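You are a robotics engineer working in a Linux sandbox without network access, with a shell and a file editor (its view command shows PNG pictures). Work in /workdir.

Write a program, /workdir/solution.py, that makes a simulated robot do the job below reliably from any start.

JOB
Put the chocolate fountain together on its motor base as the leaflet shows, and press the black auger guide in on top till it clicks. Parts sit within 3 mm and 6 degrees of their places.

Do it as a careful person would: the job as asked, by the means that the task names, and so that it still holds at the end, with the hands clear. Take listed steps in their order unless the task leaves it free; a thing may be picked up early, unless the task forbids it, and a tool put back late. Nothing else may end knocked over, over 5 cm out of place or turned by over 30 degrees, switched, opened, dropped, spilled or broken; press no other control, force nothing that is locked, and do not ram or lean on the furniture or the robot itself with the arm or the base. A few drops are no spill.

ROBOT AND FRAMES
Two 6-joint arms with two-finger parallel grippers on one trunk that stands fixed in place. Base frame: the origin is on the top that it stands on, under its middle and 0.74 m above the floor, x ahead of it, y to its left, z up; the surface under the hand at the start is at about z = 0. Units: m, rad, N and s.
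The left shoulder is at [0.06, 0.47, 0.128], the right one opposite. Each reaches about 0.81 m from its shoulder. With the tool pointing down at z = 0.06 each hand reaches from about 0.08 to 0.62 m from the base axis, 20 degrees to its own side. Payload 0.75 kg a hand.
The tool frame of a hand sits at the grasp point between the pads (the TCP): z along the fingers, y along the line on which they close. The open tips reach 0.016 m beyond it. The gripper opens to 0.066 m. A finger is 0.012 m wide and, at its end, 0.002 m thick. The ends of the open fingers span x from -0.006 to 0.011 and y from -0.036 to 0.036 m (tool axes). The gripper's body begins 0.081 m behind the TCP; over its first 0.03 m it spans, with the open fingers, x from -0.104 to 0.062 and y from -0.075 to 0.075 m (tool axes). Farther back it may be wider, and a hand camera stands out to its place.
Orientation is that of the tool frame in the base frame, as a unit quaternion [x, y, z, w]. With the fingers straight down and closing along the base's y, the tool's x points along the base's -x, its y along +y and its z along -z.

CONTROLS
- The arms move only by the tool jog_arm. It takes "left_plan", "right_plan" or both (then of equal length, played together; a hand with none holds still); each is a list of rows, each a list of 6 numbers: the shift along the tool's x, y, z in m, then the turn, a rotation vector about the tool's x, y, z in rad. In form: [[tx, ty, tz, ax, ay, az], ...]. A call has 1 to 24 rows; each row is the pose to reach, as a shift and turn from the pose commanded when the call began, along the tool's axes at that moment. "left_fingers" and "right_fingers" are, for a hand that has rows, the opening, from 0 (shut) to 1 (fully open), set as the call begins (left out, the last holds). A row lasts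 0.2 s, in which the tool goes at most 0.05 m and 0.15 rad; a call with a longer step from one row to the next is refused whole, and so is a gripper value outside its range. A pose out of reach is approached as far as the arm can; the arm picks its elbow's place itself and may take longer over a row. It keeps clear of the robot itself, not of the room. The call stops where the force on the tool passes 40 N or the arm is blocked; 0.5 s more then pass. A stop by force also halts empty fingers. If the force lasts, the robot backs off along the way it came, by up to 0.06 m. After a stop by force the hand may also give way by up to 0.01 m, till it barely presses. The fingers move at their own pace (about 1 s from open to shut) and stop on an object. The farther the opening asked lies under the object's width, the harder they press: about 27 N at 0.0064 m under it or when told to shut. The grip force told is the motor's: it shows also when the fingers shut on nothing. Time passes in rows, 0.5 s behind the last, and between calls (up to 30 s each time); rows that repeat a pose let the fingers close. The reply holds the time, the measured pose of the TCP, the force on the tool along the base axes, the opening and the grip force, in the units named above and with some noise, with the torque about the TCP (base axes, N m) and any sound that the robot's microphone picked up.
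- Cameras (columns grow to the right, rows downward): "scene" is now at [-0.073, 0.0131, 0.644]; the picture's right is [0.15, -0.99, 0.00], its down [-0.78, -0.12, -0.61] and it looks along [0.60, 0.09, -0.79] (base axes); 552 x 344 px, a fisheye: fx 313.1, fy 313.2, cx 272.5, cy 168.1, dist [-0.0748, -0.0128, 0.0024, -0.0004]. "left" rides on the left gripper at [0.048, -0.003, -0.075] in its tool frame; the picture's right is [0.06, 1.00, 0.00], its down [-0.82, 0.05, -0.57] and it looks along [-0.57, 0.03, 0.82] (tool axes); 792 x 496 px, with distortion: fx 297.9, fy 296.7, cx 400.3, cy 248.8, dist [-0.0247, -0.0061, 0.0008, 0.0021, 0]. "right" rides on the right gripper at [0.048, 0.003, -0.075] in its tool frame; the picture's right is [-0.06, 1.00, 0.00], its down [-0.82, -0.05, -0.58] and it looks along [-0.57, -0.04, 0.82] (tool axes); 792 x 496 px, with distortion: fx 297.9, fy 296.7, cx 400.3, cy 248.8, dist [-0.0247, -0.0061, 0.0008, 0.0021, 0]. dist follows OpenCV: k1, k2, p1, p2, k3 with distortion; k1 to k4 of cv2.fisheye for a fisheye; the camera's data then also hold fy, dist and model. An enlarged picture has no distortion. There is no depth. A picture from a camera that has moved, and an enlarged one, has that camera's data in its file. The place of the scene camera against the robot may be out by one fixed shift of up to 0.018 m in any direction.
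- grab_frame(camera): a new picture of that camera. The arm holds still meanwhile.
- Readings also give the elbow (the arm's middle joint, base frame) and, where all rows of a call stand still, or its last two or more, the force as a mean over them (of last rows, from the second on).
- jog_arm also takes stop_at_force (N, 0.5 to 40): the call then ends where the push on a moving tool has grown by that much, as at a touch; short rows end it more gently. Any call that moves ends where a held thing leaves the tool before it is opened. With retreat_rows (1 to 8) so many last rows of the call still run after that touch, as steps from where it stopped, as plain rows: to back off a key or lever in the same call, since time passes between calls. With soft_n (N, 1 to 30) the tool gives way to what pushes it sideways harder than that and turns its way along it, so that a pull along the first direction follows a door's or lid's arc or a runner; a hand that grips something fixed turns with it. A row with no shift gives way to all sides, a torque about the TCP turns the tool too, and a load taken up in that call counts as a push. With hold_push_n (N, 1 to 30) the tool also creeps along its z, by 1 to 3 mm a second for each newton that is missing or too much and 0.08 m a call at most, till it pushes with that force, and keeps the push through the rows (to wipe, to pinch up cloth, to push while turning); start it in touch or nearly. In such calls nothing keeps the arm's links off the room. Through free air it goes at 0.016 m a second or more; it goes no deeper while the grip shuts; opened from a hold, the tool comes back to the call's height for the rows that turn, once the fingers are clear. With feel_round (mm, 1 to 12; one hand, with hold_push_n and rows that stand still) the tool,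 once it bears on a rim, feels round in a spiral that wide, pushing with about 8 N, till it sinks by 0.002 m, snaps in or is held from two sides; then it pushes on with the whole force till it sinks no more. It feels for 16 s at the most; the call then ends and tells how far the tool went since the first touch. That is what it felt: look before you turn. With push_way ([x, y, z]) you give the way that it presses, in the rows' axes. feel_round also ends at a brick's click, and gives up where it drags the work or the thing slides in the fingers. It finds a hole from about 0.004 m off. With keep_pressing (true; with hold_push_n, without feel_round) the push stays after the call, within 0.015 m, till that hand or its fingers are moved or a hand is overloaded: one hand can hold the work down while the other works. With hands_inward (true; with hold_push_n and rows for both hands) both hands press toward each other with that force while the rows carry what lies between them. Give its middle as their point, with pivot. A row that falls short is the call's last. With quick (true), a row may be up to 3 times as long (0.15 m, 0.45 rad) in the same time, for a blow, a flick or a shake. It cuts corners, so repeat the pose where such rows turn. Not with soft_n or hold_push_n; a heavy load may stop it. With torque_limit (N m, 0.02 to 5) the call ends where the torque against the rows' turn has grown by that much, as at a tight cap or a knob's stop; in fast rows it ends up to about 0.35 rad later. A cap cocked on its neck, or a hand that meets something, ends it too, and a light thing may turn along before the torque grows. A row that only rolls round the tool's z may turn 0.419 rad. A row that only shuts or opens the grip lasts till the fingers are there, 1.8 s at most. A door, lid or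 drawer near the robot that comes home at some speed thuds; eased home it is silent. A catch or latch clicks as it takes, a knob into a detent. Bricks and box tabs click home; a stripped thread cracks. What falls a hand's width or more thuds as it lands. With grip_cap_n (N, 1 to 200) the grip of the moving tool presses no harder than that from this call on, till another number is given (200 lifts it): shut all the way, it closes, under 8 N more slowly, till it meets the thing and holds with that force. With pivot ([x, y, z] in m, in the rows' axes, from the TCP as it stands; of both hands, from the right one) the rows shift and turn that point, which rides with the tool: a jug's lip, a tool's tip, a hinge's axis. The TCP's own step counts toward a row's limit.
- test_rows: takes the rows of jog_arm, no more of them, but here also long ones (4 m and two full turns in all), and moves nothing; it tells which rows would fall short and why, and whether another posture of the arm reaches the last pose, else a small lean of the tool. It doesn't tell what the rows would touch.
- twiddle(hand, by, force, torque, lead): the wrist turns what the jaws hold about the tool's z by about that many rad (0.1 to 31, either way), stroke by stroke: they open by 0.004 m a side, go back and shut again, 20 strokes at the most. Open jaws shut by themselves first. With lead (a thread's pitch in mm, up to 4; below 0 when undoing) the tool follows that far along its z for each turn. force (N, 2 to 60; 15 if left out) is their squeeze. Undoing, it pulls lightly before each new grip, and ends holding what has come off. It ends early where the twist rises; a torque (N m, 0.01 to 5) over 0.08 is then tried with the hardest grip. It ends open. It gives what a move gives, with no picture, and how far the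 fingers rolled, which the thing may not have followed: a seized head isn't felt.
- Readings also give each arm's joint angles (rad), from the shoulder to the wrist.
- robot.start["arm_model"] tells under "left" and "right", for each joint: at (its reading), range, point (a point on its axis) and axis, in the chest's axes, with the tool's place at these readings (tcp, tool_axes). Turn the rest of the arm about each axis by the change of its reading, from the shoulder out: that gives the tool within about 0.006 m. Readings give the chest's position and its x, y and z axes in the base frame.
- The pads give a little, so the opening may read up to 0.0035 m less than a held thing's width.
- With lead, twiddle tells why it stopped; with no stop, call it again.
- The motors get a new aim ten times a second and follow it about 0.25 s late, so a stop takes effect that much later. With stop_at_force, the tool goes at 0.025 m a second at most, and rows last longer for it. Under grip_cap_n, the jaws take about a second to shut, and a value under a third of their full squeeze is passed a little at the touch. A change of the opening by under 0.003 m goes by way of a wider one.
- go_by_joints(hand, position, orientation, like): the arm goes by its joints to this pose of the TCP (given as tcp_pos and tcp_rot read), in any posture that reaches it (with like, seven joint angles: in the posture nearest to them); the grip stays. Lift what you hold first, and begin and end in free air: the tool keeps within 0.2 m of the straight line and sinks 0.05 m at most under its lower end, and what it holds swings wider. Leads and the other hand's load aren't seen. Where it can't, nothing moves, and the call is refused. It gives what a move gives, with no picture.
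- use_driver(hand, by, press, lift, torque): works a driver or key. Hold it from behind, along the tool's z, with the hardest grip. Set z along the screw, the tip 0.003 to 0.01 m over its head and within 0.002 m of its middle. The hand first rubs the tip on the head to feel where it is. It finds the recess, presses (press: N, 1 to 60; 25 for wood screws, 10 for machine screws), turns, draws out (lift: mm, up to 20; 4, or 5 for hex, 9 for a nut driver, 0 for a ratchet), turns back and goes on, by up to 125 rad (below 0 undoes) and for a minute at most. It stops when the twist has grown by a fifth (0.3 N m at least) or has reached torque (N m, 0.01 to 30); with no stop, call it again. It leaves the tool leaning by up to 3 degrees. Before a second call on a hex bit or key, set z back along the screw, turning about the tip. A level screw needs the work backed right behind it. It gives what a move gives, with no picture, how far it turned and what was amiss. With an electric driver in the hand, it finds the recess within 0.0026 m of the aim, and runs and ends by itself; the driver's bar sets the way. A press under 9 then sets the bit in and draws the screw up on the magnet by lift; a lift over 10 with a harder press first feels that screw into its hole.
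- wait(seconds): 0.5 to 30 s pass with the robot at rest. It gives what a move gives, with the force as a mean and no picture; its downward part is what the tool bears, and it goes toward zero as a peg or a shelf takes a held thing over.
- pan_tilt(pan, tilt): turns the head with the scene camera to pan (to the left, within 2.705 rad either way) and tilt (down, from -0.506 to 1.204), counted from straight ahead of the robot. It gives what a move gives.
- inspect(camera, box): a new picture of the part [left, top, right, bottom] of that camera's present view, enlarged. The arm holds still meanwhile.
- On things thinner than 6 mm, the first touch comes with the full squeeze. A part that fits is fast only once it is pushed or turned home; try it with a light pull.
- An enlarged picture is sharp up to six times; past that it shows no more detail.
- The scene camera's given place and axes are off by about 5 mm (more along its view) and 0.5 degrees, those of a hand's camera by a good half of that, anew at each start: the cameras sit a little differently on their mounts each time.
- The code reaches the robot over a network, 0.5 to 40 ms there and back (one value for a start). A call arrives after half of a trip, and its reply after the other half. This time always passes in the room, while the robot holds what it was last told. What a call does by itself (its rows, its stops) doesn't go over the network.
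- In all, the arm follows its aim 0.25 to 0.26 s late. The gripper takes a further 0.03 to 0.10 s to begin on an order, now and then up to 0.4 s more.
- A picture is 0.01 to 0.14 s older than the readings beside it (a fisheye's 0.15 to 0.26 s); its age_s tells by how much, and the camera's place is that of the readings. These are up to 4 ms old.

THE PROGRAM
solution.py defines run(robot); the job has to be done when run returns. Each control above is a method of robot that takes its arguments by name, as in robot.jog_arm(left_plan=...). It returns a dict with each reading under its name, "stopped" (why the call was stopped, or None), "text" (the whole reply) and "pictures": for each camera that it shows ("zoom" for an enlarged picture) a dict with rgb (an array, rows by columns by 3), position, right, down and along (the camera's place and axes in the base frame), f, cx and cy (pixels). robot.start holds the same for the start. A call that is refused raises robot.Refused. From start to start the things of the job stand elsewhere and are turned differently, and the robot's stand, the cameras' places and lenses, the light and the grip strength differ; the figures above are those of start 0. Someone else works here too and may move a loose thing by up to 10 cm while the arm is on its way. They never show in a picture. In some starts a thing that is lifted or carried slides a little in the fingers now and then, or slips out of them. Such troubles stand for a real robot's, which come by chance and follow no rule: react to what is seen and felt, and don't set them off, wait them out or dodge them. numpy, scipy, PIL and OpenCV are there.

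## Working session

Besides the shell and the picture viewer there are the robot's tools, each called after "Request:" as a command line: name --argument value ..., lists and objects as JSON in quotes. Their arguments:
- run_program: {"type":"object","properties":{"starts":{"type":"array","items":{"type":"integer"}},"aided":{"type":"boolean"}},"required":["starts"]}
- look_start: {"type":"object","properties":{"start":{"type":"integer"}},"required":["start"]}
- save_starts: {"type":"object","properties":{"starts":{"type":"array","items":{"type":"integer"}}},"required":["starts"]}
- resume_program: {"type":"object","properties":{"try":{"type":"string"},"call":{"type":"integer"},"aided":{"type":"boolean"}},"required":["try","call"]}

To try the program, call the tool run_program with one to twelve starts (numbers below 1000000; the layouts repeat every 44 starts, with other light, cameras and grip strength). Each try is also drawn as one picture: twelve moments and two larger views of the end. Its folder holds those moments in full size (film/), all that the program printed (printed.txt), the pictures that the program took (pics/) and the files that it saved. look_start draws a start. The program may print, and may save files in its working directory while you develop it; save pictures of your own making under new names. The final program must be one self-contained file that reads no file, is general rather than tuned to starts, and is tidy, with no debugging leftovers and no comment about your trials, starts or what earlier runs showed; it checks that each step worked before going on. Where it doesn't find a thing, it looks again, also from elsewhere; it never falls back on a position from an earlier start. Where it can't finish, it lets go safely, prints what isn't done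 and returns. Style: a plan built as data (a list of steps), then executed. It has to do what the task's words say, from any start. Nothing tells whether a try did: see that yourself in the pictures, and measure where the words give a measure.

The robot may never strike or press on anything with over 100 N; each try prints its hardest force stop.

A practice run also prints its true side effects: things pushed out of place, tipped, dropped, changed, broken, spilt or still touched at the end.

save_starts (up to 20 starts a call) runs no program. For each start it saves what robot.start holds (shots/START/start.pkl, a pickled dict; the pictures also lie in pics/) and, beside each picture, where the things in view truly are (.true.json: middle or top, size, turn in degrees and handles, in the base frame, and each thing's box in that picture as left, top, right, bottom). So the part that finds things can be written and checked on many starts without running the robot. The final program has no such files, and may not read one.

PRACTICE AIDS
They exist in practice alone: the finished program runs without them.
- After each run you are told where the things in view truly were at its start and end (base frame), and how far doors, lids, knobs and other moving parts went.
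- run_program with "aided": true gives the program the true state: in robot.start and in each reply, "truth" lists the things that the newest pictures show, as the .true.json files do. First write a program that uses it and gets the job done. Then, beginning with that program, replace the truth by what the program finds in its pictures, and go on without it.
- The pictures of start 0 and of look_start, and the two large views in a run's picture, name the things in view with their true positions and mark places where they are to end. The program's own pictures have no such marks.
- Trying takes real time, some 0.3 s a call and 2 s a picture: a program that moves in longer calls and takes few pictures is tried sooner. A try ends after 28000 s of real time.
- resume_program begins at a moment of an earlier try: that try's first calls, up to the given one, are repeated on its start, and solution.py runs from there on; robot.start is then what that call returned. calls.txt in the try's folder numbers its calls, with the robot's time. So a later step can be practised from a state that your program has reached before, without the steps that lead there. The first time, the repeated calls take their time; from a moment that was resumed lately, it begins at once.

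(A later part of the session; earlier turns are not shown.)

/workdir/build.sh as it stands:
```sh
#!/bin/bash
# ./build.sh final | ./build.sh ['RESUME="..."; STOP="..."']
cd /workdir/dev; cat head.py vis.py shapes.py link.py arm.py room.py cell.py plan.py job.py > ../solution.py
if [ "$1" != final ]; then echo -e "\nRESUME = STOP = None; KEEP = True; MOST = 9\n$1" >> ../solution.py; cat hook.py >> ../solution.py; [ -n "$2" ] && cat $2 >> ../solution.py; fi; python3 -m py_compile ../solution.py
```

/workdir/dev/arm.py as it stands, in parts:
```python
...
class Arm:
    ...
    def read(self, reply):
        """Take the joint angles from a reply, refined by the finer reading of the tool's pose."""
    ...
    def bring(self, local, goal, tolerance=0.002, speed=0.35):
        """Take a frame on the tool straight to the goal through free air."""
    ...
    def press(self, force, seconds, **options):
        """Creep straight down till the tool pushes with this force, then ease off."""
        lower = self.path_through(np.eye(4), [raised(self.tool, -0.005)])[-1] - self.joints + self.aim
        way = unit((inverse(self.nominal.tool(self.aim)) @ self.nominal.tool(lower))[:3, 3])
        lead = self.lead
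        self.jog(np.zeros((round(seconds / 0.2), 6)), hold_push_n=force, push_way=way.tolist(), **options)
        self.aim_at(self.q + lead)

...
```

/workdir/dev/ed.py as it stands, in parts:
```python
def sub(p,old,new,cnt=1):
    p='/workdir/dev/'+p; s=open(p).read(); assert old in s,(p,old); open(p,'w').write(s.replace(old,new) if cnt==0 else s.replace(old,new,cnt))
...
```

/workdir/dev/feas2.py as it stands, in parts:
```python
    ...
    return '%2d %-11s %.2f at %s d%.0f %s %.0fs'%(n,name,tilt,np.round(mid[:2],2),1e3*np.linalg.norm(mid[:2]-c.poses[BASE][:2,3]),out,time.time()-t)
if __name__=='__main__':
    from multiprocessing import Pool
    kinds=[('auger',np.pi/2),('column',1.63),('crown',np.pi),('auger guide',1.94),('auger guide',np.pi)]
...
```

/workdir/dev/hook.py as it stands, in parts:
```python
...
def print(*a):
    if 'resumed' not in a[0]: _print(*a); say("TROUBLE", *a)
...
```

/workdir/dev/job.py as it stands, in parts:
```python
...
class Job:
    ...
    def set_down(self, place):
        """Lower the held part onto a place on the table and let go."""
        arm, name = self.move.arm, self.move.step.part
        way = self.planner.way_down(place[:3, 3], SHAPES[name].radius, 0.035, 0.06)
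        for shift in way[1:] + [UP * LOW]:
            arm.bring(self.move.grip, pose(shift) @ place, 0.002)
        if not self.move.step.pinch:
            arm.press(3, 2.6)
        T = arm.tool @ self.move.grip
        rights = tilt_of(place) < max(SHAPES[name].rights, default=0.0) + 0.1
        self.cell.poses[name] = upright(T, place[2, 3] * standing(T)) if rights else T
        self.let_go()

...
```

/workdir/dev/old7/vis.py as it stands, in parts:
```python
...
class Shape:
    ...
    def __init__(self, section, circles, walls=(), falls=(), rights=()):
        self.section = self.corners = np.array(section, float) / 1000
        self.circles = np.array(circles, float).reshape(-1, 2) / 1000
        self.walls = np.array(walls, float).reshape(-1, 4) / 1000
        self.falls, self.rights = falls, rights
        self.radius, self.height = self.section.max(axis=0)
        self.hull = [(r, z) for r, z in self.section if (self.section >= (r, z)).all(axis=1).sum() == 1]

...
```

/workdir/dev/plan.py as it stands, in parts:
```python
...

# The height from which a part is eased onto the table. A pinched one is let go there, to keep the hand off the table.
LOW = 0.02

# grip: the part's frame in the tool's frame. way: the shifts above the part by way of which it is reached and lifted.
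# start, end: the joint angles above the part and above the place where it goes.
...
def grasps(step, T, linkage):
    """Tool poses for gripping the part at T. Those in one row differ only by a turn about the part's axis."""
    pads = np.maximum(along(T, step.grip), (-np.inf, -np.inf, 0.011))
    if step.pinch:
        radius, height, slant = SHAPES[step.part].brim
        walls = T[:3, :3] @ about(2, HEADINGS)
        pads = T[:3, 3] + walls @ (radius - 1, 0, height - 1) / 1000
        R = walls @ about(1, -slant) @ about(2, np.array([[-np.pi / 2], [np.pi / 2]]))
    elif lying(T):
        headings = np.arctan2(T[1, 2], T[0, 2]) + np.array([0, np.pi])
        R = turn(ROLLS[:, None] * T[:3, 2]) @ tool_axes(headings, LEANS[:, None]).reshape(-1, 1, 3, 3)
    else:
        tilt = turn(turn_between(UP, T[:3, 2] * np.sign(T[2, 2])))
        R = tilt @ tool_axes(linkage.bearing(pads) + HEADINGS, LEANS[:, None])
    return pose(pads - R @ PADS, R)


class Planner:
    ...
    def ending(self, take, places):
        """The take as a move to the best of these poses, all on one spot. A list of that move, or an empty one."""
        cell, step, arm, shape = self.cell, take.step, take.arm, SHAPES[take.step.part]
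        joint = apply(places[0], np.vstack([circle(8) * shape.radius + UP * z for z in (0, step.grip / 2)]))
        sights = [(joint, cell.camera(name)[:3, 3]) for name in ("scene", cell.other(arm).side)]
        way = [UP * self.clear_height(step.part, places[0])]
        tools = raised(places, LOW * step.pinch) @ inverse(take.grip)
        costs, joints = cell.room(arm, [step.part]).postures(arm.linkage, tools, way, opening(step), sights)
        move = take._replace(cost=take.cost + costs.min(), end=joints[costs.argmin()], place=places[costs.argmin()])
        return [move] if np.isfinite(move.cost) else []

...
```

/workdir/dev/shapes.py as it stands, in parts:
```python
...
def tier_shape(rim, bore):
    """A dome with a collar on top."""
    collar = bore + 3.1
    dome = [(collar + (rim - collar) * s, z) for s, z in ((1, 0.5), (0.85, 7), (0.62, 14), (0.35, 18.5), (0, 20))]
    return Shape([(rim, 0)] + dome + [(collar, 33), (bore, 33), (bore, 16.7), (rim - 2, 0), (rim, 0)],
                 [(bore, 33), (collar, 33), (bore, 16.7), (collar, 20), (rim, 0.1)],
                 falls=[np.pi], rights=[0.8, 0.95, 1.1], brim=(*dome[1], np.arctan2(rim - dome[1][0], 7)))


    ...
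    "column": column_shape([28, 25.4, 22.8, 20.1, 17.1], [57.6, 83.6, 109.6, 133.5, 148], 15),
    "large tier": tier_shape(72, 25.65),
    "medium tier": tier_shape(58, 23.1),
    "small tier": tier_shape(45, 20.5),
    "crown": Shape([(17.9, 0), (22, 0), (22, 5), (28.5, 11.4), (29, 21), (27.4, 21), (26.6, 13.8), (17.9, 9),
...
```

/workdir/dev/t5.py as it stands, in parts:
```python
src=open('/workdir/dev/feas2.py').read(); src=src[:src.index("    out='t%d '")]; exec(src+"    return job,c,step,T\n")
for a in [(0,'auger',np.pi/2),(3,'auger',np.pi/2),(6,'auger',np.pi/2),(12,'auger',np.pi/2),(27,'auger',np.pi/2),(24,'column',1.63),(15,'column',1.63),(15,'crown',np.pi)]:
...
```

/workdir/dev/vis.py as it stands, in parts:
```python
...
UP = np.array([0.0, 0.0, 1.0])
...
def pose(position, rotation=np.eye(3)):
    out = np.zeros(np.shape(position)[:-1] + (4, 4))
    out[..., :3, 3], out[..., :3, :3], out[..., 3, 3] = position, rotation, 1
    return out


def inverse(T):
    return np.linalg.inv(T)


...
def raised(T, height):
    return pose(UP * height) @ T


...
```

```bash
cd /workdir; cat dev/vis.py
```

```text
# ---------------------------------------------------------------- geometry

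UP = np.array([0.0, 0.0, 1.0])


def unit(v):
    return v / np.maximum(np.linalg.norm(v, axis=-1, keepdims=True), 1e-12)


def turn(rotvec):
    return Rotation.from_rotvec(rotvec).as_matrix()


def turn_between(a, b):
    """Rotation vector of the shortest turn from direction a to direction b."""
    cross = np.cross(a, b)
    return unit(cross) * np.arctan2(np.linalg.norm(cross), a @ b)


def about(axis, angle):
    """Rotation matrices about the x, y or z axis (0, 1, 2), one for each angle."""
    R = np.zeros(np.shape(angle) + (3, 3))
    i, j = (axis + 1) % 3, (axis + 2) % 3
    R[..., axis, axis] = 1
    R[..., i, i] = R[..., j, j] = np.cos(angle)
    R[..., j, i], R[..., i, j] = np.sin(angle), -np.sin(angle)
    return R


def rotation_vector(R):
    return Rotation.from_matrix(R).as_rotvec()


def pose(position, rotation=np.eye(3)):
    out = np.zeros(np.shape(position)[:-1] + (4, 4))
    out[..., :3, 3], out[..., :3, :3], out[..., 3, 3] = position, rotation, 1
    return out


def inverse(T):
    return np.linalg.inv(T)


def apply(T, points):
    return np.asarray(points) @ T[:3, :3].T + T[:3, 3]


def grid(x, y, z, step):
    """Shifts that fill a box of these half sizes."""
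    ticks = [np.arange(-(half // step), half // step + 0.5) * step for half in (x, y, z)]
    return np.stack(np.meshgrid(*ticks), -1).reshape(-1, 3)


def nudged(T, step):
    """T shifted by step[:3] and turned about its origin by step[3:], in the outer frame's axes."""
    return pose(T[:3, 3] + step[:3], turn(step[3:]) @ T[:3, :3])


def difference(T, goal):
    """The step that nudges T onto the goal."""
    return np.r_[goal[:3, 3] - T[:3, 3], rotation_vector(goal[:3, :3] @ T[:3, :3].T)]


def circle(count):
    """So many level unit vectors, all round."""
    return about(2, np.arange(count) * 2 * np.pi / count)[:, :, 0]


def raised(T, height):
    return pose(UP * height) @ T


def along(T, height):
    """The point at this height on T's axis."""
    return T[:3, 3] + T[:3, 2] * height


def standing(T):
    return T[2, 2] > 0.9


def tilt_of(T):
    return np.arctan2(np.hypot(*T[:2, 2]), T[2, 2])


def lying(T):
    return abs(T[2, 2]) < 0.9


def way_to(T, goal):
    """The step that brings T's origin and z axis onto those of the goal."""
    return np.r_[goal[:3, 3] - T[:3, 3], turn_between(T[:3, 2], goal[:3, 2])]


# ---------------------------------------------------------------- shapes


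class Shape:
    """A body of revolution, given in mm: its section, its sharp circles and its outlined walls.

    falls: the tilts at which it can come to rest when it has fallen over.
    rights: the tilts at which it can be let go on the table to end up standing.
    brim: the radius, height and slant of a wall by which it can be pinched when it is upside down."""

    spins = (0.0,)

    def __init__(self, section, circles, walls=(), falls=(), rights=(), brim=None):
        self.section = self.corners = np.array(section, float) / 1000
        self.circles = np.array(circles, float).reshape(-1, 2) / 1000
        self.walls = np.array(walls, float).reshape(-1, 4) / 1000
        self.falls, self.rights, self.brim = falls, rights, brim
        self.radius, self.height = self.section.max(axis=0)
        self.hull = [(r, z) for r, z in self.section if (self.section >= (r, z)).all(axis=1).sum() == 1]

    def span(self, T):
        """The heights of the shape's lowest and highest point at the pose T."""
        middle, half = T[2, 3] + self.corners[:, 1] * T[2, 2], self.corners[:, 0] * np.hypot(*T[:2, 2])
        return (middle - half).min(), (middle + half).max()

    def resting(self, turns):
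        """For each of the turns, the pose in which the shape touches the table with its middle above the origin."""
        return np.array([raised(T, -self.span(T)[0]) for T in pose(-turns[:, :, 2] * self.height / 2, turns)])

    def cover(self, T):
        """Upright cylinders (x, y, radius, top) that cover the shape at the pose T."""
        if standing(T):
            return [(*T[:2, 3], radius, T[2, 3] + top) for radius, top in self.hull]
        return [(*along(T, z)[:2], self.radius, self.span(T)[1]) for z in np.linspace(0, self.height, 8)]

    def edges(self, eye, spacing):
        """Points and tangents of the lines that may show from eye, in the shape's frame."""
        points, tangents = [], []
        for r, z in self.circles:
            a = np.linspace(0, 2 * np.pi, int(np.clip(2 * np.pi * r / spacing, 16, 160)), endpoint=False)
            points.append(np.c_[r * np.cos(a), r * np.sin(a), np.full_like(a, z)])
            tangents.append(np.c_[-np.sin(a), np.cos(a), 0 * a])
        bearing, away = np.arctan2(eye[1], eye[0]), max(np.hypot(eye[0], eye[1]), 1e-6)
        for r0, z0, r1, z1 in self.walls:
            cosine = (r0 + (r1 - r0) * (eye[2] - z0) / (z1 - z0)) / away
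            if abs(cosine) < 1:
                count = int(np.clip(abs(z1 - z0) / spacing, 2, 40))
                t = (np.arange(count)[:, None] + 0.5) / count
                for a in bearing + np.arccos(cosine) * np.array([-1, 1]):
                    low, high = (np.array([r * np.cos(a), r * np.sin(a), z]) for r, z in ((r0, z0), (r1, z1)))
                    points.append(low + t * (high - low))
                    tangents.append(np.tile(unit(high - low), (count, 1)))
        return np.vstack(points), np.vstack(tangents)

    def hides(self, points, eye):
        """Which of the points, in the shape's frame, lie behind its surface as seen from eye."""
        ray = unit(eye - points)
        x, y, z = (points + 0.0012 * ray).T[:, :, None]
        dx, dy, dz = ray.T[:, :, None]
        (r0, z0), (r1, z1) = self.section[:-1].T, self.section[1:].T
        z1 = np.where(abs(z1 - z0) < 1e-6, z0 + 1e-6, z1)
        slope = (r1 - r0) / (z1 - z0)
        r, dr = r0 + slope * (z - z0), slope * dz
        a, b, c = dx * dx + dy * dy - dr * dr, x * dx + y * dy - r * dr, x * x + y * y - r * r
        disc = b * b - a * c
        hidden = np.zeros(len(points), bool)
        for sign in (-1, 1):
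            t = (-b + sign * np.sqrt(np.maximum(disc, 0))) / np.where(abs(a) < 1e-12, 1e-12, a)
            share = (z + t * dz - z0) / (z1 - z0)
            hidden |= ((disc > 0) & (t > 0) & (share >= 0) & (share <= 1)).any(axis=1)
        return hidden


class Screw(Shape):
    """A shaft with a right-handed flight, given in mm by its radius, ends, pitch and thickness."""

    spins = tuple(np.arange(16) * np.pi / 8)

    def __init__(self, section, circles, walls, flight):
        super().__init__(section, circles, walls, falls=[np.pi / 2])
        self.radius, self.low, self.high, self.pitch, self.thickness = np.array(flight) / 1000
        self.corners = np.vstack([self.section, (self.radius, self.low), (self.radius, self.high)])
        self.hull = [(self.radius, self.high), (0.005, self.height)]

    def edges(self, eye, spacing):
        rise = self.pitch / (2 * np.pi)
        a = np.arange(0, (self.high - self.low) / rise, np.clip(spacing / self.radius, 0.08, 0.4))
        rim = np.c_[self.radius * np.cos(a), self.radius * np.sin(a), self.low + rise * a]
        course = unit(np.c_[-rim[:, 1], rim[:, 0], np.full_like(a, rise)])
        points, tangents = super().edges(eye, spacing)
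        half = UP * self.thickness / 2
        return np.vstack([points, rim + half, rim - half]), np.vstack([tangents, course, course])

    def hides(self, points, eye):
        ray = unit(eye - points)
        level = np.maximum((ray[:, :2] ** 2).sum(1), 1e-6)
        middle = -(points[:, :2] * ray[:, :2]).sum(1) / level
        half = np.sqrt(np.maximum(middle ** 2 + (self.radius ** 2 - (points[:, :2] ** 2).sum(1)) / level, 0))
        t = np.linspace(np.maximum(middle - half, 0), np.maximum(middle + half, 0), 12, axis=1)
        x, y, z = np.moveaxis(points[:, None] + t[..., None] * ray[:, None], 2, 0)
        sheet = np.floor((z - self.low) / self.pitch - np.unwrap(np.arctan2(y, x)) / (2 * np.pi))
        crossed = (np.diff(sheet) != 0) & (z[:, 1:] > self.low) & (z[:, :-1] < self.high)
        return crossed.any(axis=1) | super().hides(points, eye)


class Stack:
    """Several shapes, each at its pose in one frame, taken as one body."""

    def __init__(self, members):
        self.members = members
        self.height = max(T[2, 3] + shape.height for shape, T in members)
        self.radius = max(shape.radius for shape, _ in members)

    def edges(self, eye, spacing):
        found = [(T, *shape.edges(apply(inverse(T), eye), spacing)) for shape, T in self.members]
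        return np.vstack([apply(T, p) for T, p, _ in found]), np.vstack([t @ T[:3, :3].T for T, _, t in found])

    def hides(self, points, eye):
        return hidden_by(self.members, points, eye)


class Fingertips:
    """The outline of the open fingers' ends as the hand's own camera sees it, in the tool frame."""

    height = 0.0
    lines = np.array([[(-1.3, 33, 15), (-10, 35, -14)], [(-2.2, 33, 15.1), (8.3, 33, 15.1)],
                      [(8.2, 35, 15), (15.7, 43, -14)]]) / 1000

    def edges(self, eye, spacing):
        lines = np.vstack([self.lines, self.lines * (1, -1, 1)])
        ways = lines[:, 1:] - lines[:, :1]
        points = lines[:, :1] + np.linspace(0.12, 0.88, 12)[:, None] * ways
        return points.reshape(-1, 3), np.repeat(unit(ways[:, 0]), 12, axis=0)

    def hides(self, points, eye):
        return np.zeros(len(points), bool)


class Balls:
    """A body made of balls (x, y, z, radius) that may stand in a camera's way."""

    def __init__(self, balls):
        self.balls = balls

    def hides(self, points, eye):
        centres, radii = self.balls[..., None, :, :3] - eye, self.balls[..., None, :, 3]
        depth = (unit(points - eye)[:, None] * centres).sum(-1)
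        distance = np.linalg.norm(centres, axis=-1)
        in_front = (depth > 0) & (depth < np.linalg.norm(points - eye, axis=1)[:, None])
        return (in_front & (distance ** 2 - depth ** 2 < radii ** 2) & (distance > 2 * radii)).any(axis=-1)


def hidden_by(bodies, points, eye):
    """Which points are hidden from eye by any of the (shape, pose) pairs."""
    hidden = np.zeros(len(points), bool)
    for shape, T in bodies:
        back = inverse(T)
        hidden[~hidden] = shape.hides(apply(back, points[~hidden]), apply(back, eye))
    return hidden


# ---------------------------------------------------------------- pictures


def camera_pose(picture):
    axes = Rotation.from_matrix(np.array([picture[k] for k in ("right", "down", "along")]).T)
    return pose(picture["position"], axes.as_matrix())


def joined(pictures, f):
    """One picture of focal length f made of enlarged pictures from one camera."""
    corners = [(np.array([(0, 0), p["rgb"].shape[1::-1]]) - (p["cx"], p["cy"])) * f / p["f"] for p in pictures]
    low, high = np.vstack(corners).min(0), np.vstack(corners).max(0)
    size = tuple(int(n) for n in high - low)
    total, weight = np.zeros(size[::-1] + (3,), np.float32), np.full(size[::-1], 1e-6, np.float32)
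    for picture, (corner, _) in zip(pictures, corners):
        rgb, scale = picture["rgb"].astype(np.float32), f / picture["f"]
        warp = np.c_[np.eye(2) * scale, corner - low]
        fade = np.outer(np.hanning(rgb.shape[0]), np.hanning(rgb.shape[1])).astype(np.float32) + 1e-3
        share = cv2.warpAffine(fade, warp, size)
        total += cv2.warpAffine(cv2.GaussianBlur(rgb, (0, 0), 0.4 / scale), warp, size) * share[..., None]
        weight += share
    return dict(pictures[0], rgb=total / weight[..., None], f=f, cx=-low[0], cy=-low[1])


class View:
    """An enlarged picture with its camera's pose and its edges."""

    def __init__(self, picture, camera):
        self.rgb = rgb = picture["rgb"]
        self.f, self.cx, self.cy = picture["f"], picture["cx"], picture["cy"]
        self.camera = camera
        self.anchor, self.doubt = camera[:3, 3], np.zeros((6, 6))
        self.height, self.width = rgb.shape[:2]
        tone = cv2.GaussianBlur(np.log(rgb.astype(np.float32) + 30), (0, 0), 0.8)
        gx, gy = (cv2.Sobel(tone, cv2.CV_32F, *order, scale=0.125) for order in ((1, 0), (0, 1)))
        self.tensor = np.dstack([(gx * gx).mean(2), (gy * gy).mean(2), (gx * gy).mean(2)])
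        self.noise = max(2.5 * float(np.sqrt(np.median(self.tensor[rgb.any(axis=2), :2].sum(1)))), 0.006)
        self.fields = {}

    def project(self, points):
        local = (points - self.camera[:3, 3]) @ self.camera[:3, :3]
        return local[..., :2] / np.maximum(local[..., 2:], 1e-3) * self.f + (self.cx, self.cy)

    def inside(self, pixels, margin):
        return ((pixels >= margin) & (pixels <= (self.width - 1 - margin, self.height - 1 - margin))).all(-1)

    def pixel_size(self, point):
        return max((point - self.camera[:3, 3]) @ self.camera[:3, 2], 0.02) / self.f

    def strength(self, gradient):
        return gradient ** 2 / (gradient ** 2 + self.noise ** 2)

    def field(self, blur):
        """The thinned edges as doubled-angle vectors, spread over blur pixels."""
        blur = round(float(blur) * 2) / 2
        if 0 not in self.fields:
            xx, yy, xy = np.moveaxis(self.tensor, 2, 0)
            size = np.sqrt(np.hypot(xx - yy, 2 * xy))
            angle = np.arctan2(2 * xy, xx - yy)
            u, v = np.meshgrid(np.arange(self.width, dtype=np.float32), np.arange(self.height, dtype=np.float32))
            du, dv = np.cos(angle / 2), np.sin(angle / 2)
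            ridge = ((size >= cv2.remap(size, u + du, v + dv, cv2.INTER_LINEAR))
                     & (size > cv2.remap(size, u - du, v - dv, cv2.INTER_LINEAR)))
            self.fields[0] = np.dstack([np.cos(angle), np.sin(angle)]) * (ridge * self.strength(size))[..., None]
        if blur not in self.fields:
            spread = cv2.GaussianBlur(self.fields[0], (0, 0), blur) * np.float32(2.5 * blur)
            self.fields[blur] = spread / np.maximum(1, np.linalg.norm(spread, axis=2, keepdims=True))
        return self.fields[blur]

    def forget(self, edges):
        """Leave those edges out of later searches that are in the field of an earlier view from the same place."""
        self.fields = {0: self.fields[0] * ((self.fields[0] * edges).sum(axis=2, keepdims=True) < 0.15)}

    def crossings(self, pixels, normals, reach):
        """Along each normal: the offsets of edges that run the same way, and their strengths."""
        steps = np.arange(-np.ceil(reach) - 1, np.ceil(reach) + 1.1, 0.5)
        at = (pixels[:, None] + steps[:, None] * normals[:, None]).astype(np.float32)
        xx, yy, xy = np.moveaxis(cv2.remap(self.tensor, at[..., 0], at[..., 1], cv2.INTER_CUBIC), 2, 0)
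        nx, ny = normals.T[:, :, None]
        square = np.maximum(xx * nx * nx + yy * ny * ny + 2 * xy * nx * ny, 0)
        size, agree = np.sqrt(square), np.clip(square / np.maximum(xx + yy, 1e-12), 0, 1)
        before, here, after = size[:, :-2], size[:, 1:-1], size[:, 2:]
        shift = 0.25 * (after - before) / np.maximum(2 * here - before - after, 1e-9)
        peak = (here > before) & (here >= after)
        return steps[1:-1] + shift * peak, peak * self.strength(here) * agree[:, 1:-1] ** 6


def outline(view, shape, T, others=(), spacing=5, margin=3):
    """World points and picture normals of the shape's edges that show, so many pixels within the view."""
    eye = view.camera[:3, 3]
    own_eye = apply(inverse(T), eye)
    points, tangents = shape.edges(own_eye, spacing * view.pixel_size(along(T, shape.height / 2)))
    keep = ~shape.hides(points, own_eye)
    points, tangents = apply(T, points[keep]), tangents[keep] @ T[:3, :3].T
    keep = view.inside(view.project(points), margin) & ~hidden_by(others, points, eye)
    points, tangents = points[keep], tangents[keep]
    course = unit(view.project(points + 1e-4 * tangents) - view.project(points))
    return points, np.c_[-course[:, 1], course[:, 0]]


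def match(view, points, normals, shifts, blur):
    """Mean agreement of the picture's edges with an outline, for each shift of it."""
    field = view.field(max(1.0, blur))
    doubled = np.c_[normals[:, 0] ** 2 - normals[:, 1] ** 2, 2 * normals[:, 0] * normals[:, 1]].astype(np.float32)
    own = ((points - view.camera[:3, 3]) @ view.camera[:3, :3]).astype(np.float32)
    moves = (shifts @ view.camera[:3, :3]).astype(np.float32)
    scores = []
    for block in np.array_split(moves, len(moves) // 4000 + 1):
        x, y, z = (block[:, k, None] + own[:, k] for k in range(3))
        z = np.float32(view.f) / np.maximum(z, np.float32(0.01))
        found = cv2.remap(field, x * z + np.float32(view.cx), y * z + np.float32(view.cy), cv2.INTER_LINEAR)
        scores.append(found.reshape(len(block), -1) @ doubled.ravel())
    return np.concatenate(scores) / len(points)


# score: the share of the outline that lies on edges, from 0 to 1. spread: the pose's covariance. count: points used.
Fit = namedtuple("Fit", "pose score spread count")
SURE, PLAIN, SEEN, FAINT = 0.54, 0.5, 0.42, 0.33
FREE = (0.01, 0.01, 0.01, 0.06, 0.06, 0.2)


def refine(views, shape, T, sigma, others=(), reach=0.002, prior=None):
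    """Fit the shape's pose to the edges of the views. sigma: how far it may lie from the prior pose."""
    prior = T if prior is None else prior
    stiffness = np.diag(1 / np.asarray(sigma, float) ** 2)
    normal, score, count = stiffness, 0.0, 0
    for width in (1.0, 0.45, 0.2):
        sets = []
        for view in views:
            points, normals = outline(view, shape, T, others)
            if len(points) < 6:
                continue
            pixels = view.project(points)
            arms = points - T[:3, 3]
            ways = [np.broadcast_to(e, arms.shape) for e in np.eye(3)] + [np.cross(e, arms) for e in np.eye(3)]
            slopes = np.array([((view.project(points + 1e-5 * w) - pixels) * normals).sum(1) for w in ways]).T * 1e5
            span = max(width * reach / view.pixel_size(points.mean(0)), 2.0)
            sets.append((slopes, span, *view.crossings(pixels, normals, 1.3 * span)))
        if not sets:
            return Fit(T, 0.0, np.linalg.inv(stiffness), 0)
        off, step = difference(T, prior), np.zeros(6)
        for tight in (0.55, 0.55, 0.45, 0.45, 0.35, 0.35):
            normal, pull, score, count = stiffness.copy(), stiffness @ off, 0.0, 0
            for slopes, span, offsets, strengths in sets:
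                scale = max(tight * span, 0.8)
                miss = offsets - (slopes @ step)[:, None]
                belief = strengths * np.exp(-0.5 * (miss / scale) ** 2)
                total = belief.sum(1) + 1e-9
                weight = total / (total + 0.3) / (3 * scale) ** 2
                normal += slopes.T @ (slopes * weight[:, None])
                pull += slopes.T @ (weight * (belief * offsets).sum(1) / total)
                score += (strengths * np.exp(-0.5 * (miss / 1.2) ** 2)).max(1).sum()
                count += len(slopes)
            step = np.linalg.solve(normal, pull)
        T = nudged(T, step)
    return Fit(T, score / count, np.linalg.inv(normal), count)


def peaks(views, shape, T, shifts, step, others, margin=3):
    """The two shifts of T at which the shape's outline agrees best with the views, as (score, pose)."""
    scores = np.zeros(len(shifts))
    for view in views:
        size = view.pixel_size(along(T, shape.height / 2))
        points, normals = outline(view, shape, T, others, max(7, step / size), margin)
        if len(points) >= 6:
            some = np.linspace(0, len(points) - 1, min(len(points), 130)).astype(int)
            scores += match(view, points[some], normals[some], shifts, 0.55 * step / size)
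    found = []
    for _ in range(2):
        best = scores.argmax()
        found.append((scores[best], pose(T[:3, 3] + shifts[best], T[:3, :3])))
        scores[np.linalg.norm(shifts - shifts[best], axis=1) < 2.5 * step] = -1
    return found


def best_fit(views, shape, candidates, sigma, others, reach, count):
    """Refine the most promising (score, pose) candidates and keep the best of them."""
    starts = [T for _, T in sorted(candidates, key=lambda candidate: -candidate[0])[:count]]
    fits = [refine(views, shape, T, sigma, others, reach) for T in starts]
    best = int(np.argmax([fit.score for fit in fits]))
    return refine(views, shape, fits[best].pose, sigma, others, 0.001, starts[best])


def seek(views, shape, starts, half, sigma, others=()):
    """The best fit of the shape within a box of these half sizes around any of the starting poses."""
    step = max(max(half) / 9, 0.0007)
    shifts = grid(*half, step)
    candidates = [peak for T in starts for peak in peaks(views, shape, T, shifts, step, others)]
    return best_fit(views, shape, candidates, sigma, others, step + 0.001, 2 + len(starts) // 3)


def blend(views, shape, T, prior, sigma, others):
    """Fit the shape near T in each view alone, and weigh the fits by how sure each of them and its camera is."""
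    normal = np.diag(1 / np.square(sigma))
    pull, score, count = normal @ difference(T, prior), 0.0, 0
    for view in views:
        fit = refine([view], shape, T, FREE, others, 0.004)
        if fit.score > FAINT and fit.count >= 50:
            lever = np.eye(6)
            lever[:3, 3:] = np.cross(T[:3, 3] - view.anchor, np.eye(3))
            depth = np.r_[T[:3, 3] - view.camera[:3, 3], 0, 0, 0] * 0.012
            weight = np.linalg.inv(4 * (fit.spread + lever @ view.doubt @ lever.T) + np.outer(depth, depth)
                                   + np.diag(np.repeat([0.0003, 0.003], 3) ** 2))
            normal, pull = normal + weight, pull + weight @ difference(T, fit.pose)
            score, count = max(score, fit.score), count + fit.count
    return Fit(nudged(T, np.linalg.solve(normal, pull)), score, np.linalg.inv(normal), count)
```

```bash
cd /workdir/dev; cat > e1.py <<'EOF'
exec(open('ed.py').read())
sub('job.py','''        for shift in way[1:] + [UP * LOW]:
            arm.bring(self.move.grip, pose(shift) @ place, 0.002)
        if not self.move.step.pinch:
            arm.press(3, 2.6)
''','''        for shift in way[1:] + [UP * 0.02]:
            arm.bring(self.move.grip, pose(shift) @ place, 0.002)
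        arm.press(3, 2.6)
''')
sub('plan.py','''# The height from which a part is eased onto the table. A pinched one is let go there, to keep the hand off the table.
LOW = 0.02

''','')
sub('plan.py',"tools = raised(places, LOW * step.pinch) @ inverse(take.grip)","tools = places @ inverse(take.grip)")
sub('plan.py',"pads = T[:3, 3] + walls @ (radius - 1, 0, height - 1) / 1000","pads = T[:3, 3] + walls @ (radius, 0, height)")
sub('shapes.py',"brim=(*dome[1], np.arctan2(rim - dome[1][0], 7)))","brim=(dome[1][0] - 1, 6, max(np.arctan2(rim - dome[1][0], 7), 0.55)))")
sub('vis.py',"""        self.falls, self.rights, self.brim = falls, rights, brim
""","""        self.falls, self.rights = falls, rights
        self.brim = brim and (brim[0] / 1000, brim[1] / 1000, brim[2])
""")
sub('vis.py',"brim: the radius, height and slant of a wall","brim: the radius, height and slant (rad) of a wall")
EOF
python3 e1.py; cd ..; ./build.sh; cd dev; cat feas.py | head -60; cat > f3.py <<'EOF'
src=open('/workdir/dev/feas2.py').read(); exec(src[:src.index("if __name__=='__main__':\n    from multi")])
from multiprocessing import Pool
with Pool(2) as p: print('\n'.join(p.map(case,[(n,k,np.pi) for k in ('large tier','medium tier','small tier') for n in (0,6,8,13,22)],1)))
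EOF
time python3 f3.py
```

```text
exec(open('/workdir/dev/lib.py').read())
import json,time,glob
class R: pass
def layout(n):
    tr={}
    for f in glob.glob('/workdir/shots/%d/pics/*.true.json'%n): tr.update({t['name']:t for t in json.load(open(f))['things']})
    tr.setdefault('auger stand',tr['auger'])
    r=R(); r.start=pickle.load(open('/workdir/shots/%d/start.pkl'%n,'rb')); job=Job(r); c=job.cell
    for a in c.arms.values():
        def go(path,*x,a=a,**k): a.q=path[-1]
        a.go=go; job.stand_by(a,TABLE_MIDDLE)
    for name in SHAPES: c.poses[name]=pose(np.r_[tr[TRUE.get(name,name)]['centre'][:2],0.012*(name=='auger')])
    c.fence_in()
    return job,c
def desc(m): return '%s%.1f/%+.0f'%(m.arm.side[0].upper(),m.cost,np.degrees(np.arctan2(-m.grip[0,2],-m.grip[2,2])))
def one(n):
    job,c=layout(n); out=[]; t=time.time()
    for step in PLAN:
        try: job.withdraw()
        except Trouble as e: out.append('W!')
        m=job.planner.direct(step)
        if m: out.append(desc(m)+'*'*(len(m.way)>1)); m.arm.q=m.end
        else: m=job.planner.detour(step); out.append('det '+desc(m) if m else '---')
        c.poses[step.part]=job.planner.goal(step,0); c.tower.append(step.part)
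    return '%2d '%n+' '.join('%-11s'%o for o in out)+' %.1fs'%(time.time()-t)
if __name__=='__main__':
    from multiprocessing import Pool
    with Pool(4) as p: print('\n'.join(p.map(one,range(30))))
 0 large tier  3.14 at [ 0.38 -0.23] d391 t4 det R7.2/-180>63 dir L0.9/+40 1s
 6 large tier  3.14 at [ 0.39 -0.2 ] d337 t4 det R7.3/-180>54 dir L0.7/+24 3s
 8 large tier  3.14 at [ 0.34 -0.26] d518 t4 det L6.8/-180>46 dir L0.9/+0 1s
13 large tier  3.14 at [ 0.42 -0.17] d352 t4 det L7.2/-180>63 dir R1.8/+40 1s
22 large tier  3.14 at [ 0.4  -0.28] d421 t2 det R6.4/-180>54 dir L0.5/+40 1s
 0 medium tier 3.14 at [0.5  0.05] d227 t4 det R6.9/-180>54 dir L1.2/+40 1s
 6 medium tier 3.14 at [0.35 0.01] d159 t2 det R7.6/-180>63 dir R0.8/+32 1s
 8 medium tier 3.14 at [ 0.38 -0.07] d405 t4 det L6.7/+180>54 dir L0.3/-8 1s
13 medium tier 3.14 at [0.54 0.06] d298 t4 det L7.0/-180>63 dir L0.7/+32 1s
22 medium tier 3.14 at [ 0.4  -0.03] d173 t3 det R6.7/-180>63 dir L0.2/+16 1s
 0 small tier  3.14 at [ 0.13 -0.21] d398 t4 det R7.4/-180>63 dir L0.4/+32 1s
 6 small tier  3.14 at [ 0.05 -0.13] d270 t4 det L8.5/-180>63 dir L0.1/+16 4s
 8 small tier  3.14 at [ 0.21 -0.08] d295 t4 det R7.3/-180>63 dir L1.0/+24 1s
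13 small tier  3.14 at [ 0.   -0.22] d429 t4 det R7.4/-180>63 dir L0.6/+32 1s
22 small tier  3.14 at [ 0.11 -0.22] d423 t4 det R7.0/+180>63 dir L0.2/+24 1s
real	0m10.134s
user	0m16.742s
sys	0m0.583s
```

```bash
cd /workdir; ./build.sh 'RESUME={50:"034_start50/state_292",21:"031_start21/state_411"}; MOST=3; STOP={50:"small tier",21:"crown"}[int(re.search(r"start(\d+)", __import__("os").getcwd())[1])]'; tail -n +1 sum.py; ls runs | tail -12
```

```text
#!/usr/bin/env python3
import sys,glob,re
pre=sys.argv[1] if len(sys.argv)>1 else sorted(glob.glob('/workdir/runs/*'))[-1].split('/')[-1][:3]
dirs=[d for d in sorted(glob.glob('/workdir/runs/*')) if d.split('/')[-1][:3]>=pre and (len(sys.argv)<3 or d.split('/')[-1][:3]<=sys.argv[2])]
for d in dirs:
    try: L=open(d+'/dbg.txt').read().split('\n')
    except OSError: continue
    out=[]; notes=[]; cur=None
    for l in L:
        if '=====' in l:
            m=re.match(r'c(\d+) ===== (.*) state',l); cur=dict(n=m[2].split()[-1][:5] if 'tier' not in m[2] else m[2][:5],c=int(m[1]),p=0,f=0,seat='',side='',low=1); out.append(cur)
        elif cur:
            if ' move ' in l: cur['side']+='L' if ' left ' in l else 'R'
            if re.search(r'press \([47],',l): cur['p']+=1; cur['f']+='feel' in l
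            m=re.search(r'(sight|check_grip|look_before_grip|see_on_tower) .* score ([\d.]+)',l)
            if m: cur['low']=min(cur['low'],float(m[2]))
            m=re.search(r'see_on_tower .*SEAT \[(\S+) (\S+) (\S+) (\S+) (\S+)\]',l)
            if m: v=[float(x) for x in m.groups()]; cur['seat']='%.1f/%.1f/%.0f'%((v[0]**2+v[1]**2)**.5,v[2],(v[3]**2+v[4]**2)**.5)
        if any(w in l for w in ('TROUBLE','Traceback','TEXT','END','MOVED')) or ('STOPPED' in l and 'sank and bears' not in l): notes.append(l[:260])
    print(d.split('/')[-1],' | '.join(f"{c['n']} {c['side']} p{c['p']}{'f%d'%c['f'] if c['f'] else ''} {c['low']:.2f} {c['seat']}" for c in out))
    for n in notes: print('     ',n)
031_start9
032_start9
033_start1
034_start44
034_start45
034_start46
034_start47
034_start48
034_start49
034_start50
034_start51
035_start50
```

Request:
resume_program --try "034_start50" --call 292 --aided true

```text
start 50: the program ran to its end; ended at 952 s after 434 calls; force stops 0; side effects: none; picture: runs/036_start50/film.png
truly, at the start (base frame, m): fountain motor base middle [0.21, 0.09, 0.046], turned 107.0 degrees; fountain basin middle [0.344, 0.31, 0.021], turned -85.0 degrees; auger middle [0.132, 0.34, 0.083], turned -82.0 degrees; fountain column middle [0.04, 0.215, 0.074], turned 64.0 degrees; large tier middle [0.374, -0.194, 0.017], turned -3.0 degrees; medium tier middle [0.388, -0.035, 0.017], turned -97.0 degrees; small tier middle [0.042, -0.127, 0.017], turned 19.0 degrees; crown middle [0.212, -0.099, 0.011], turned -73.0 degrees; auger guide middle [0.186, 0.246, 0.017], turned -85.0 degrees; leaflet middle [0.567, 0.111, 0.133], turned -90.0 degrees; auger stand middle [0.132, 0.34, 0.015], turned -82.0 degrees; purple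 tea tin middle [0.295, -0.34, 0.03], turned -65.0 degrees; green tea tin middle [0.385, -0.34, 0.03], turned -92.0 degrees
truly, at the end (base frame, m): fountain motor base middle [0.21, 0.09, 0.046], turned 107.0 degrees; fountain basin middle [0.21, 0.09, 0.083], turned -115.0 degrees; auger middle [0.21, 0.089, 0.145], turned -53.0 degrees; fountain column middle [0.211, 0.09, 0.14], turned 62.0 degrees; large tier middle [0.211, 0.089, 0.124], turned 71.0 degrees; medium tier middle [0.365, -0.066, 0.017], turned 61.0 degrees; small tier middle [0.042, -0.127, 0.017], turned 19.0 degrees; crown middle [0.212, -0.099, 0.011], turned -73.0 degrees; auger guide middle [0.186, 0.246, 0.017], turned -85.0 degrees; purple tea tin middle [0.295, -0.34, 0.03], turned -65.0 degrees; leaflet middle [0.569, 0.112, 0.133], turned -89.0 degrees; green tea tin middle [0.385, -0.34, 0.03], turned -92.0 degrees; red tea tin middle [0.295, -0.425, 0.03], turned -74.0 degrees; yellow tea tin middle [0.385, -0.425, 0.03], turned -101.0 degrees; tea scoop middle [0.195, -0.43, 0.009], turned -90.0 degrees; blue tea tin middle [0.295, -0.51, 0.03], turned -83.0 degrees
Trouble: the medium tier is out of reach.
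Trouble: the medium tier is out of reach.
Trouble: the medium tier doesn't show in the hand.
```

```bash
cd /workdir; cut -c1-220 runs/036_start50/dbg.txt | grep -v "aim_at\|gauge" | head -120
```

```text
c292 ===== again state_292 real 0s cpu 0s {'left': '[11 -2 2 -10 7 -21]', 'right': '[9 -6 6 -27 28 -25]'}
c294   left travel miss [1.9 0.6 -9.3 -4.4 25.8] F [6.0 -1.6 3.4] gap [0.0]
c295   fingers left 0.066 gap [65.6]
c296 #108 follow_tower Stack score 0.72 n625 moved [-0.0 -0.1 -0.3 -0.4 -1.9]
c297 #109 confirm auger guide score 0.70 n146 moved [0.0 0.0 0.6 0.0 0.0] at [184 248 18] tilt 0
c297 #110 confirm auger guide score 0.46 n129 moved [-5.6 -5.6 -1.0 -0.4 0.4] at [179 243 16] tilt 180
c298 #111 confirm crown score 0.80 n411 moved [0.0 -0.0 -2.1 0.7 2.5] at [214 -95 8] tilt 0
c298 #112 confirm crown score 0.40 n381 moved [4.3 -0.3 0.5 0.2 -0.1] at [218 -96 11] tilt 180
c299 #113 confirm auger stand score 0.87 n127 moved [0.0 0.0 -1.6 -0.3 0.2] at [130 342 4] tilt 0
c300 #114 confirm small tier score 0.90 n393 moved [-0.0 -0.0 -2.3 0.9 3.5] at [45 -125 14] tilt 0
c300 #115 confirm small tier score 0.34 n278 moved [3.5 -3.0 -0.2 0.3 1.8] at [49 -128 16] tilt 180
c306 #116 candidates medium tier 1 0s 0.41[409 41]0 0.39[502 -8]0 0.38[511 -9]0 0.35[409 -347]0 true [0.424, 0.037, 0.017]
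c306 #117 candidates medium tier 97 15s 0.78[424 43]179 true [0.424, 0.037, 0.017]
c307 #118 confirm medium tier score 0.67 n265 moved [1.6 0.0 -1.6 -0.5 -0.9] at [426 43 11] tilt 179
c307 #119 confirm medium tier score 0.22 n310 moved [0.9 -0.2 -0.4 -0.6 1.1] at [425 42 12] tilt 1
c308 #120 follow_tower Stack score 0.71 n625 moved [-0.0 -0.0 -0.3 -0.4 -1.6]
c308 move medium tier 7.74 right [0.82 0.45 1.46 0.42 0.75 0.84] [1.38 0.19 2.23 -1.63 1.35 0.84] [0 0 78] lean -180
c309   right travel miss [-0.1 3.3 17.8 28.1 -21.0] F [-6.0 -6.4 -0.7] gap [65.6]
c314 #121 look_before_grip medium tier score 0.77 n275 moved [-2.8 -1.2 6.7 7.8 -11.3]
c315   fingers right 0.036 gap [35.7]
c317 #122 look_before_grip medium tier score 0.74 n272 moved [0.0 -0.2 0.8 -4.9 -2.2]
c318   right approach miss [-2.8 -0.5 -4.3 -7.0 2.7] F [1.0 0.0 2.7] gap [35.7]
c320 #123 look_before_grip medium tier score 0.75 n212 moved [-0.7 -0.1 0.0 -3.3 -0.1]
c321   right land miss [-1.2 -0.9 -0.7 -4.2 8.5] F [0.9 0.4 3.2] gap [35.7]
c323 #124 look_before_grip medium tier score 0.74 n205 moved [0.1 -0.0 -0.1 -0.6 0.6]
c324   fingers right 0.000 gap [3.7]
c325   right pick miss [2.3 1.9 3.2 17.3 -6.7] F [-0.2 0.9 -5.8] gap [3.7]
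c327 #125 check_grip medium tier score 0.81 n183 moved [1.8 0.7 1.6 20.8 3.7]
c327   pads at [14.5 -50.3 6.1] up -1.000
c329   right travel miss [-1.0 -0.2 2.8 0.7 -22.2] F [0.6 0.4 2.5] gap [3.7]
c334 #126 check_grip medium tier score 0.81 n174 moved [-0.4 1.1 1.3 0.3 3.7]
c334   pads at [15.2 -48.8 5.7] up 0.414
c335   right bring miss [0.3 -0.1 -1.0 -0.1 2.5] F [1.0 2.1 1.9] gap [3.7]
c337   press (3, 2.6)  F [-1.0 0.4 -1.6] gap [3.7] z 99.6
c338   fingers right 0.024 gap [23.8]
c339 MOVED medium tier [0.365, -0.173, 0.056] [0.324, -0.173, 0.057] tilt 59
c339   right let_go miss [-1.1 0.0 -0.4 0.2 10.0] F [1.7 4.1 -5.4] gap [23.8]
c340 MOVED medium tier [0.324, -0.173, 0.057] [0.315, -0.157, 0.017] tilt 180
c341   right travel miss [2.4 0.7 -0.8 8.5 7.3] F [4.8 1.5 3.3] gap [23.5]
c342   fingers right 0.066 gap [66.0]
c343 #127 follow_tower Stack score 0.72 n625 moved [0.0 0.0 -0.3 -0.2 -1.8]
c344 #128 confirm auger guide score 0.72 n146 moved [0.0 0.0 0.5 0.1 -0.2] at [184 248 18] tilt 0
c344 #129 confirm auger guide score 0.46 n128 moved [-5.7 -5.6 -1.0 -0.4 0.4] at [179 243 16] tilt 180
c345 #130 confirm crown score 0.79 n412 moved [-0.1 0.0 -2.0 0.7 2.5] at [214 -95 9] tilt 0
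c345 #131 confirm crown score 0.39 n381 moved [4.2 -0.3 0.4 0.2 0.1] at [218 -96 11] tilt 180
c346 #132 confirm auger stand score 0.87 n127 moved [0.0 0.0 -1.6 -0.3 0.2] at [130 342 4] tilt 0
c347 #133 confirm small tier score 0.90 n393 moved [-0.0 0.0 -2.3 1.0 3.5] at [45 -125 14] tilt 0
c347 #134 confirm small tier score 0.36 n279 moved [2.6 -2.5 2.6 -0.7 -0.8] at [48 -128 19] tilt 180
c348 #135 confirm medium tier score 0.11 n346 moved [4.9 4.6 0.4 -0.1 -0.2] at [360 -154 17] tilt 0
c348 #136 confirm medium tier score 0.11 n272 moved [-14.1 11.4 -1.3 0.2 1.6] at [341 -148 15] tilt 180
c354 #137 candidates medium tier 1 0s 0.39[511 -9]0 0.36[408 -346]0 0.33[316 -349]0 0.29[305 -148]0 true [0.315, -0.157, 0.017]
c354 #138 candidates medium tier 97 14s 0.73[317 -152]179 true [0.315, -0.157, 0.017]
c355 #139 confirm medium tier score 0.78 n273 moved [1.3 -0.4 -1.1 -3.6 -1.5] at [318 -152 13] tilt 179
c355 #140 confirm medium tier score 0.20 n355 moved [1.5 0.9 0.2 0.6 -0.7] at [318 -151 15] tilt 1
c355 move medium tier 7.57 left [-0.99 0.76 0.90 -0.48 1.09 -0.63] [-1.44 0.98 0.78 1.51 1.16 -0.15] [0 0 78] lean -180
c356   left travel miss [4.2 -6.2 25.6 -39.1 -14.3] F [-6.9 11.5 -1.1] gap [65.6]
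c360   creep [0.0 0.1 -0.3] [-1.0 -0.4 -0.5]
c361 #141 look_before_grip medium tier score 0.74 n263 moved [-0.5 -0.8 2.4 -10.2 -4.0]
c362   fingers left 0.036 gap [35.7]
c363   left bring miss [-0.1 1.1 -1.3 0.6 -5.2] F [8.5 -12.9 -1.0] gap [35.7]
c365 #142 look_before_grip medium tier score 0.73 n260 moved [-0.3 0.1 -0.2 0.1 -1.7]
c366   left approach miss [0.0 -0.2 -2.1 3.0 1.6] F [1.5 -2.0 2.2] gap [35.7]
c368 #143 look_before_grip medium tier score 0.65 n191 moved [0.2 -0.2 0.3 2.4 1.8]
c369   left land miss [-0.8 0.1 0.7 0.6 -0.8] F [-1.0 1.5 2.3] gap [35.7]
c371 #144 look_before_grip medium tier score 0.65 n188 moved [0.1 0.2 -0.1 -0.5 -0.8]
c372   fingers left 0.000 gap [3.7]
c373   left pick miss [-1.0 -2.3 3.1 -11.2 7.2] F [3.5 -4.8 -3.2] gap [3.7]
c375 #145 check_grip medium tier score 0.63 n169 moved [0.8 1.8 0.8 -10.4 -7.0]
c375   pads at [-13.7 48.4 7.2] up -1.000
c377   left travel miss [2.7 1.2 -0.7 -3.2 -15.5] F [-1.1 9.4 0.4] gap [3.7]
c384 #146 check_grip medium tier score 0.74 n179 moved [1.5 0.3 1.0 0.3 -0.2]
c384   pads at [-14.3 47.9 5.6] up 0.431
c385   left bring miss [-0.1 1.1 1.1 -0.8 -2.0] F [-2.4 15.2 1.1] gap [3.7]
c387   press (3, 2.6)  F [-1.2 1.9 -1.2] gap [3.7] z 99.0
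c388   fingers left 0.024 gap [23.8]
c389 MOVED medium tier [0.364, -0.166, 0.057] [0.323, -0.156, 0.059] tilt 61
c389   left let_go miss [-0.1 1.3 -4.2 2.6 9.0] F [2.0 -16.1 -4.8] gap [23.8]
c390 MOVED medium tier [0.323, -0.156, 0.059] [0.323, -0.127, 0.017] tilt 180
c391   left travel miss [7.2 -2.9 -3.9 -14.7 24.7] F [4.0 -0.3 4.2] gap [23.8]
c392   fingers left 0.066 gap [66.0]
c393 #147 follow_tower Stack score 0.72 n625 moved [0.0 -0.0 -0.3 -0.4 -1.9]
c394 #148 confirm auger guide score 0.70 n146 moved [-0.1 -0.1 0.8 0.0 -0.0] at [184 248 18] tilt 0
c394 #149 confirm auger guide score 0.46 n128 moved [-5.7 -5.6 -0.9 -0.4 0.3] at [179 243 16] tilt 180
c395 #150 confirm crown score 0.79 n411 moved [0.0 -0.0 -2.1 0.6 2.3] at [214 -95 8] tilt 0
c395 #151 confirm crown score 0.38 n381 moved [3.8 -2.2 0.4 0.1 -0.1] at [218 -98 11] tilt 180
c396 #152 confirm auger stand score 0.87 n127 moved [0.0 0.0 -1.6 -0.3 0.2] at [130 342 4] tilt 0
c397 #153 confirm small tier score 0.90 n393 moved [-0.0 0.0 -2.3 1.0 3.5] at [45 -125 14] tilt 0
c397 #154 confirm small tier score 0.35 n278 moved [3.5 -3.3 -0.3 1.0 1.6] at [49 -128 16] tilt 180
c398 #155 confirm medium tier score 0.12 n344 moved [3.9 12.5 0.6 0.4 -0.0] at [361 -148 17] tilt 0
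c398 #156 confirm medium tier score 0.09 n269 moved [12.2 3.2 -0.3 0.3 0.5] at [370 -157 16] tilt 180
c404 #157 candidates medium tier 1 0s 0.38[510 -9]0 0.35[409 -347]0 0.34[316 -349]0 0.29[510 1]0 true [0.323, -0.127, 0.017]
c404 #158 candidates medium tier 97 13s 0.75[324 -122]179 0.74[325 -122]179 true [0.323, -0.127, 0.017]
c405 #159 confirm medium tier score 0.79 n274 moved [1.2 -0.4 -1.1 -3.9 -1.4] at [325 -122 13] tilt 179
c405 #160 confirm medium tier score 0.22 n356 moved [0.1 -0.4 0.2 -0.1 -0.0] at [324 -122 15] tilt 1
c405 move medium tier 7.55 left [-0.95 0.67 1.07 -0.51 1.05 -0.55] [-1.44 0.98 0.78 1.51 1.16 -0.15] [0 0 78] lean -180
c406   left travel miss [5.7 -1.9 22.0 -32.8 -17.3] F [-5.2 6.6 0.3] gap [66.0]
c411 #161 look_before_grip medium tier score 0.76 n260 moved [-0.1 -0.1 1.2 -7.0 -3.7]
c412   fingers left 0.036 gap [36.0]
c413   left bring miss [1.4 2.3 -4.1 10.5 -4.2] F [7.4 -11.0 -1.5] gap [36.0]
c415 #162 look_before_grip medium tier score 0.72 n267 moved [-0.1 0.2 0.0 -0.7 -0.8]
c416   left approach miss [-0.7 -0.6 -0.5 -2.2 -2.9] F [0.6 -1.4 2.2] gap [36.0]
c418 #163 look_before_grip medium tier score 0.65 n178 moved [-0.0 -0.4 0.0 2.3 1.7]
c419   fingers left 0.000 gap [3.7]
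c420   left pick miss [0.3 -3.0 4.1 -14.0 4.3] F [1.8 -2.1 -4.5] gap [3.7]
c422 #164 check_grip medium tier score 0.67 n182 moved [-1.0 2.5 0.2 -26.9 -1.7]
c422   pads at [-15.6 49.1 4.8] up -1.000
c424   left travel miss [3.1 3.2 3.5 -1.9 -10.5] F [-1.1 6.3 0.8] gap [3.4]
c429 #165 check_grip medium tier score 0.74 n190 moved [1.4 2.1 0.5 17.1 5.3]
c429   pads at [-18.2 48.3 3.5] up 0.415
c430   left bring miss [1.7 0.5 3.3 -0.5 -2.7] F [-0.7 16.1 1.8] gap [3.4]
c431   left land miss [0.3 0.3 -1.1 0.1 0.7] F [-1.4 10.2 0.6] gap [3.4]
c433   press (3, 2.6)  F [-0.5 8.4 -1.2] gap [3.4] z 98.3
c434   fingers left 0.023 gap [23.5]
c435 MOVED medium tier [0.359, -0.17, 0.056] [0.312, -0.161, 0.058] tilt 70
c435   left let_go miss [-1.3 2.3 -8.2 2.3 8.6] F [1.3 -16.8 -4.8] gap [23.5]
c436 MOVED medium tier [0.312, -0.161, 0.058] [0.314, -0.167, 0.017] tilt 180
c437   left travel miss [7.0 -1.7 -6.3 -12.3 23.0] F [4.7 -0.7 3.7] gap [23.5]
c438   fingers left 0.066 gap [65.6]
c439 #166 follow_tower Stack score 0.72 n625 moved [0.0 -0.0 -0.3 -0.4 -1.9]
c440 #167 confirm auger guide score 0.71 n146 moved [-0.0 -0.0 0.9 0.1 -0.1] at [184 248 18] tilt 0
```

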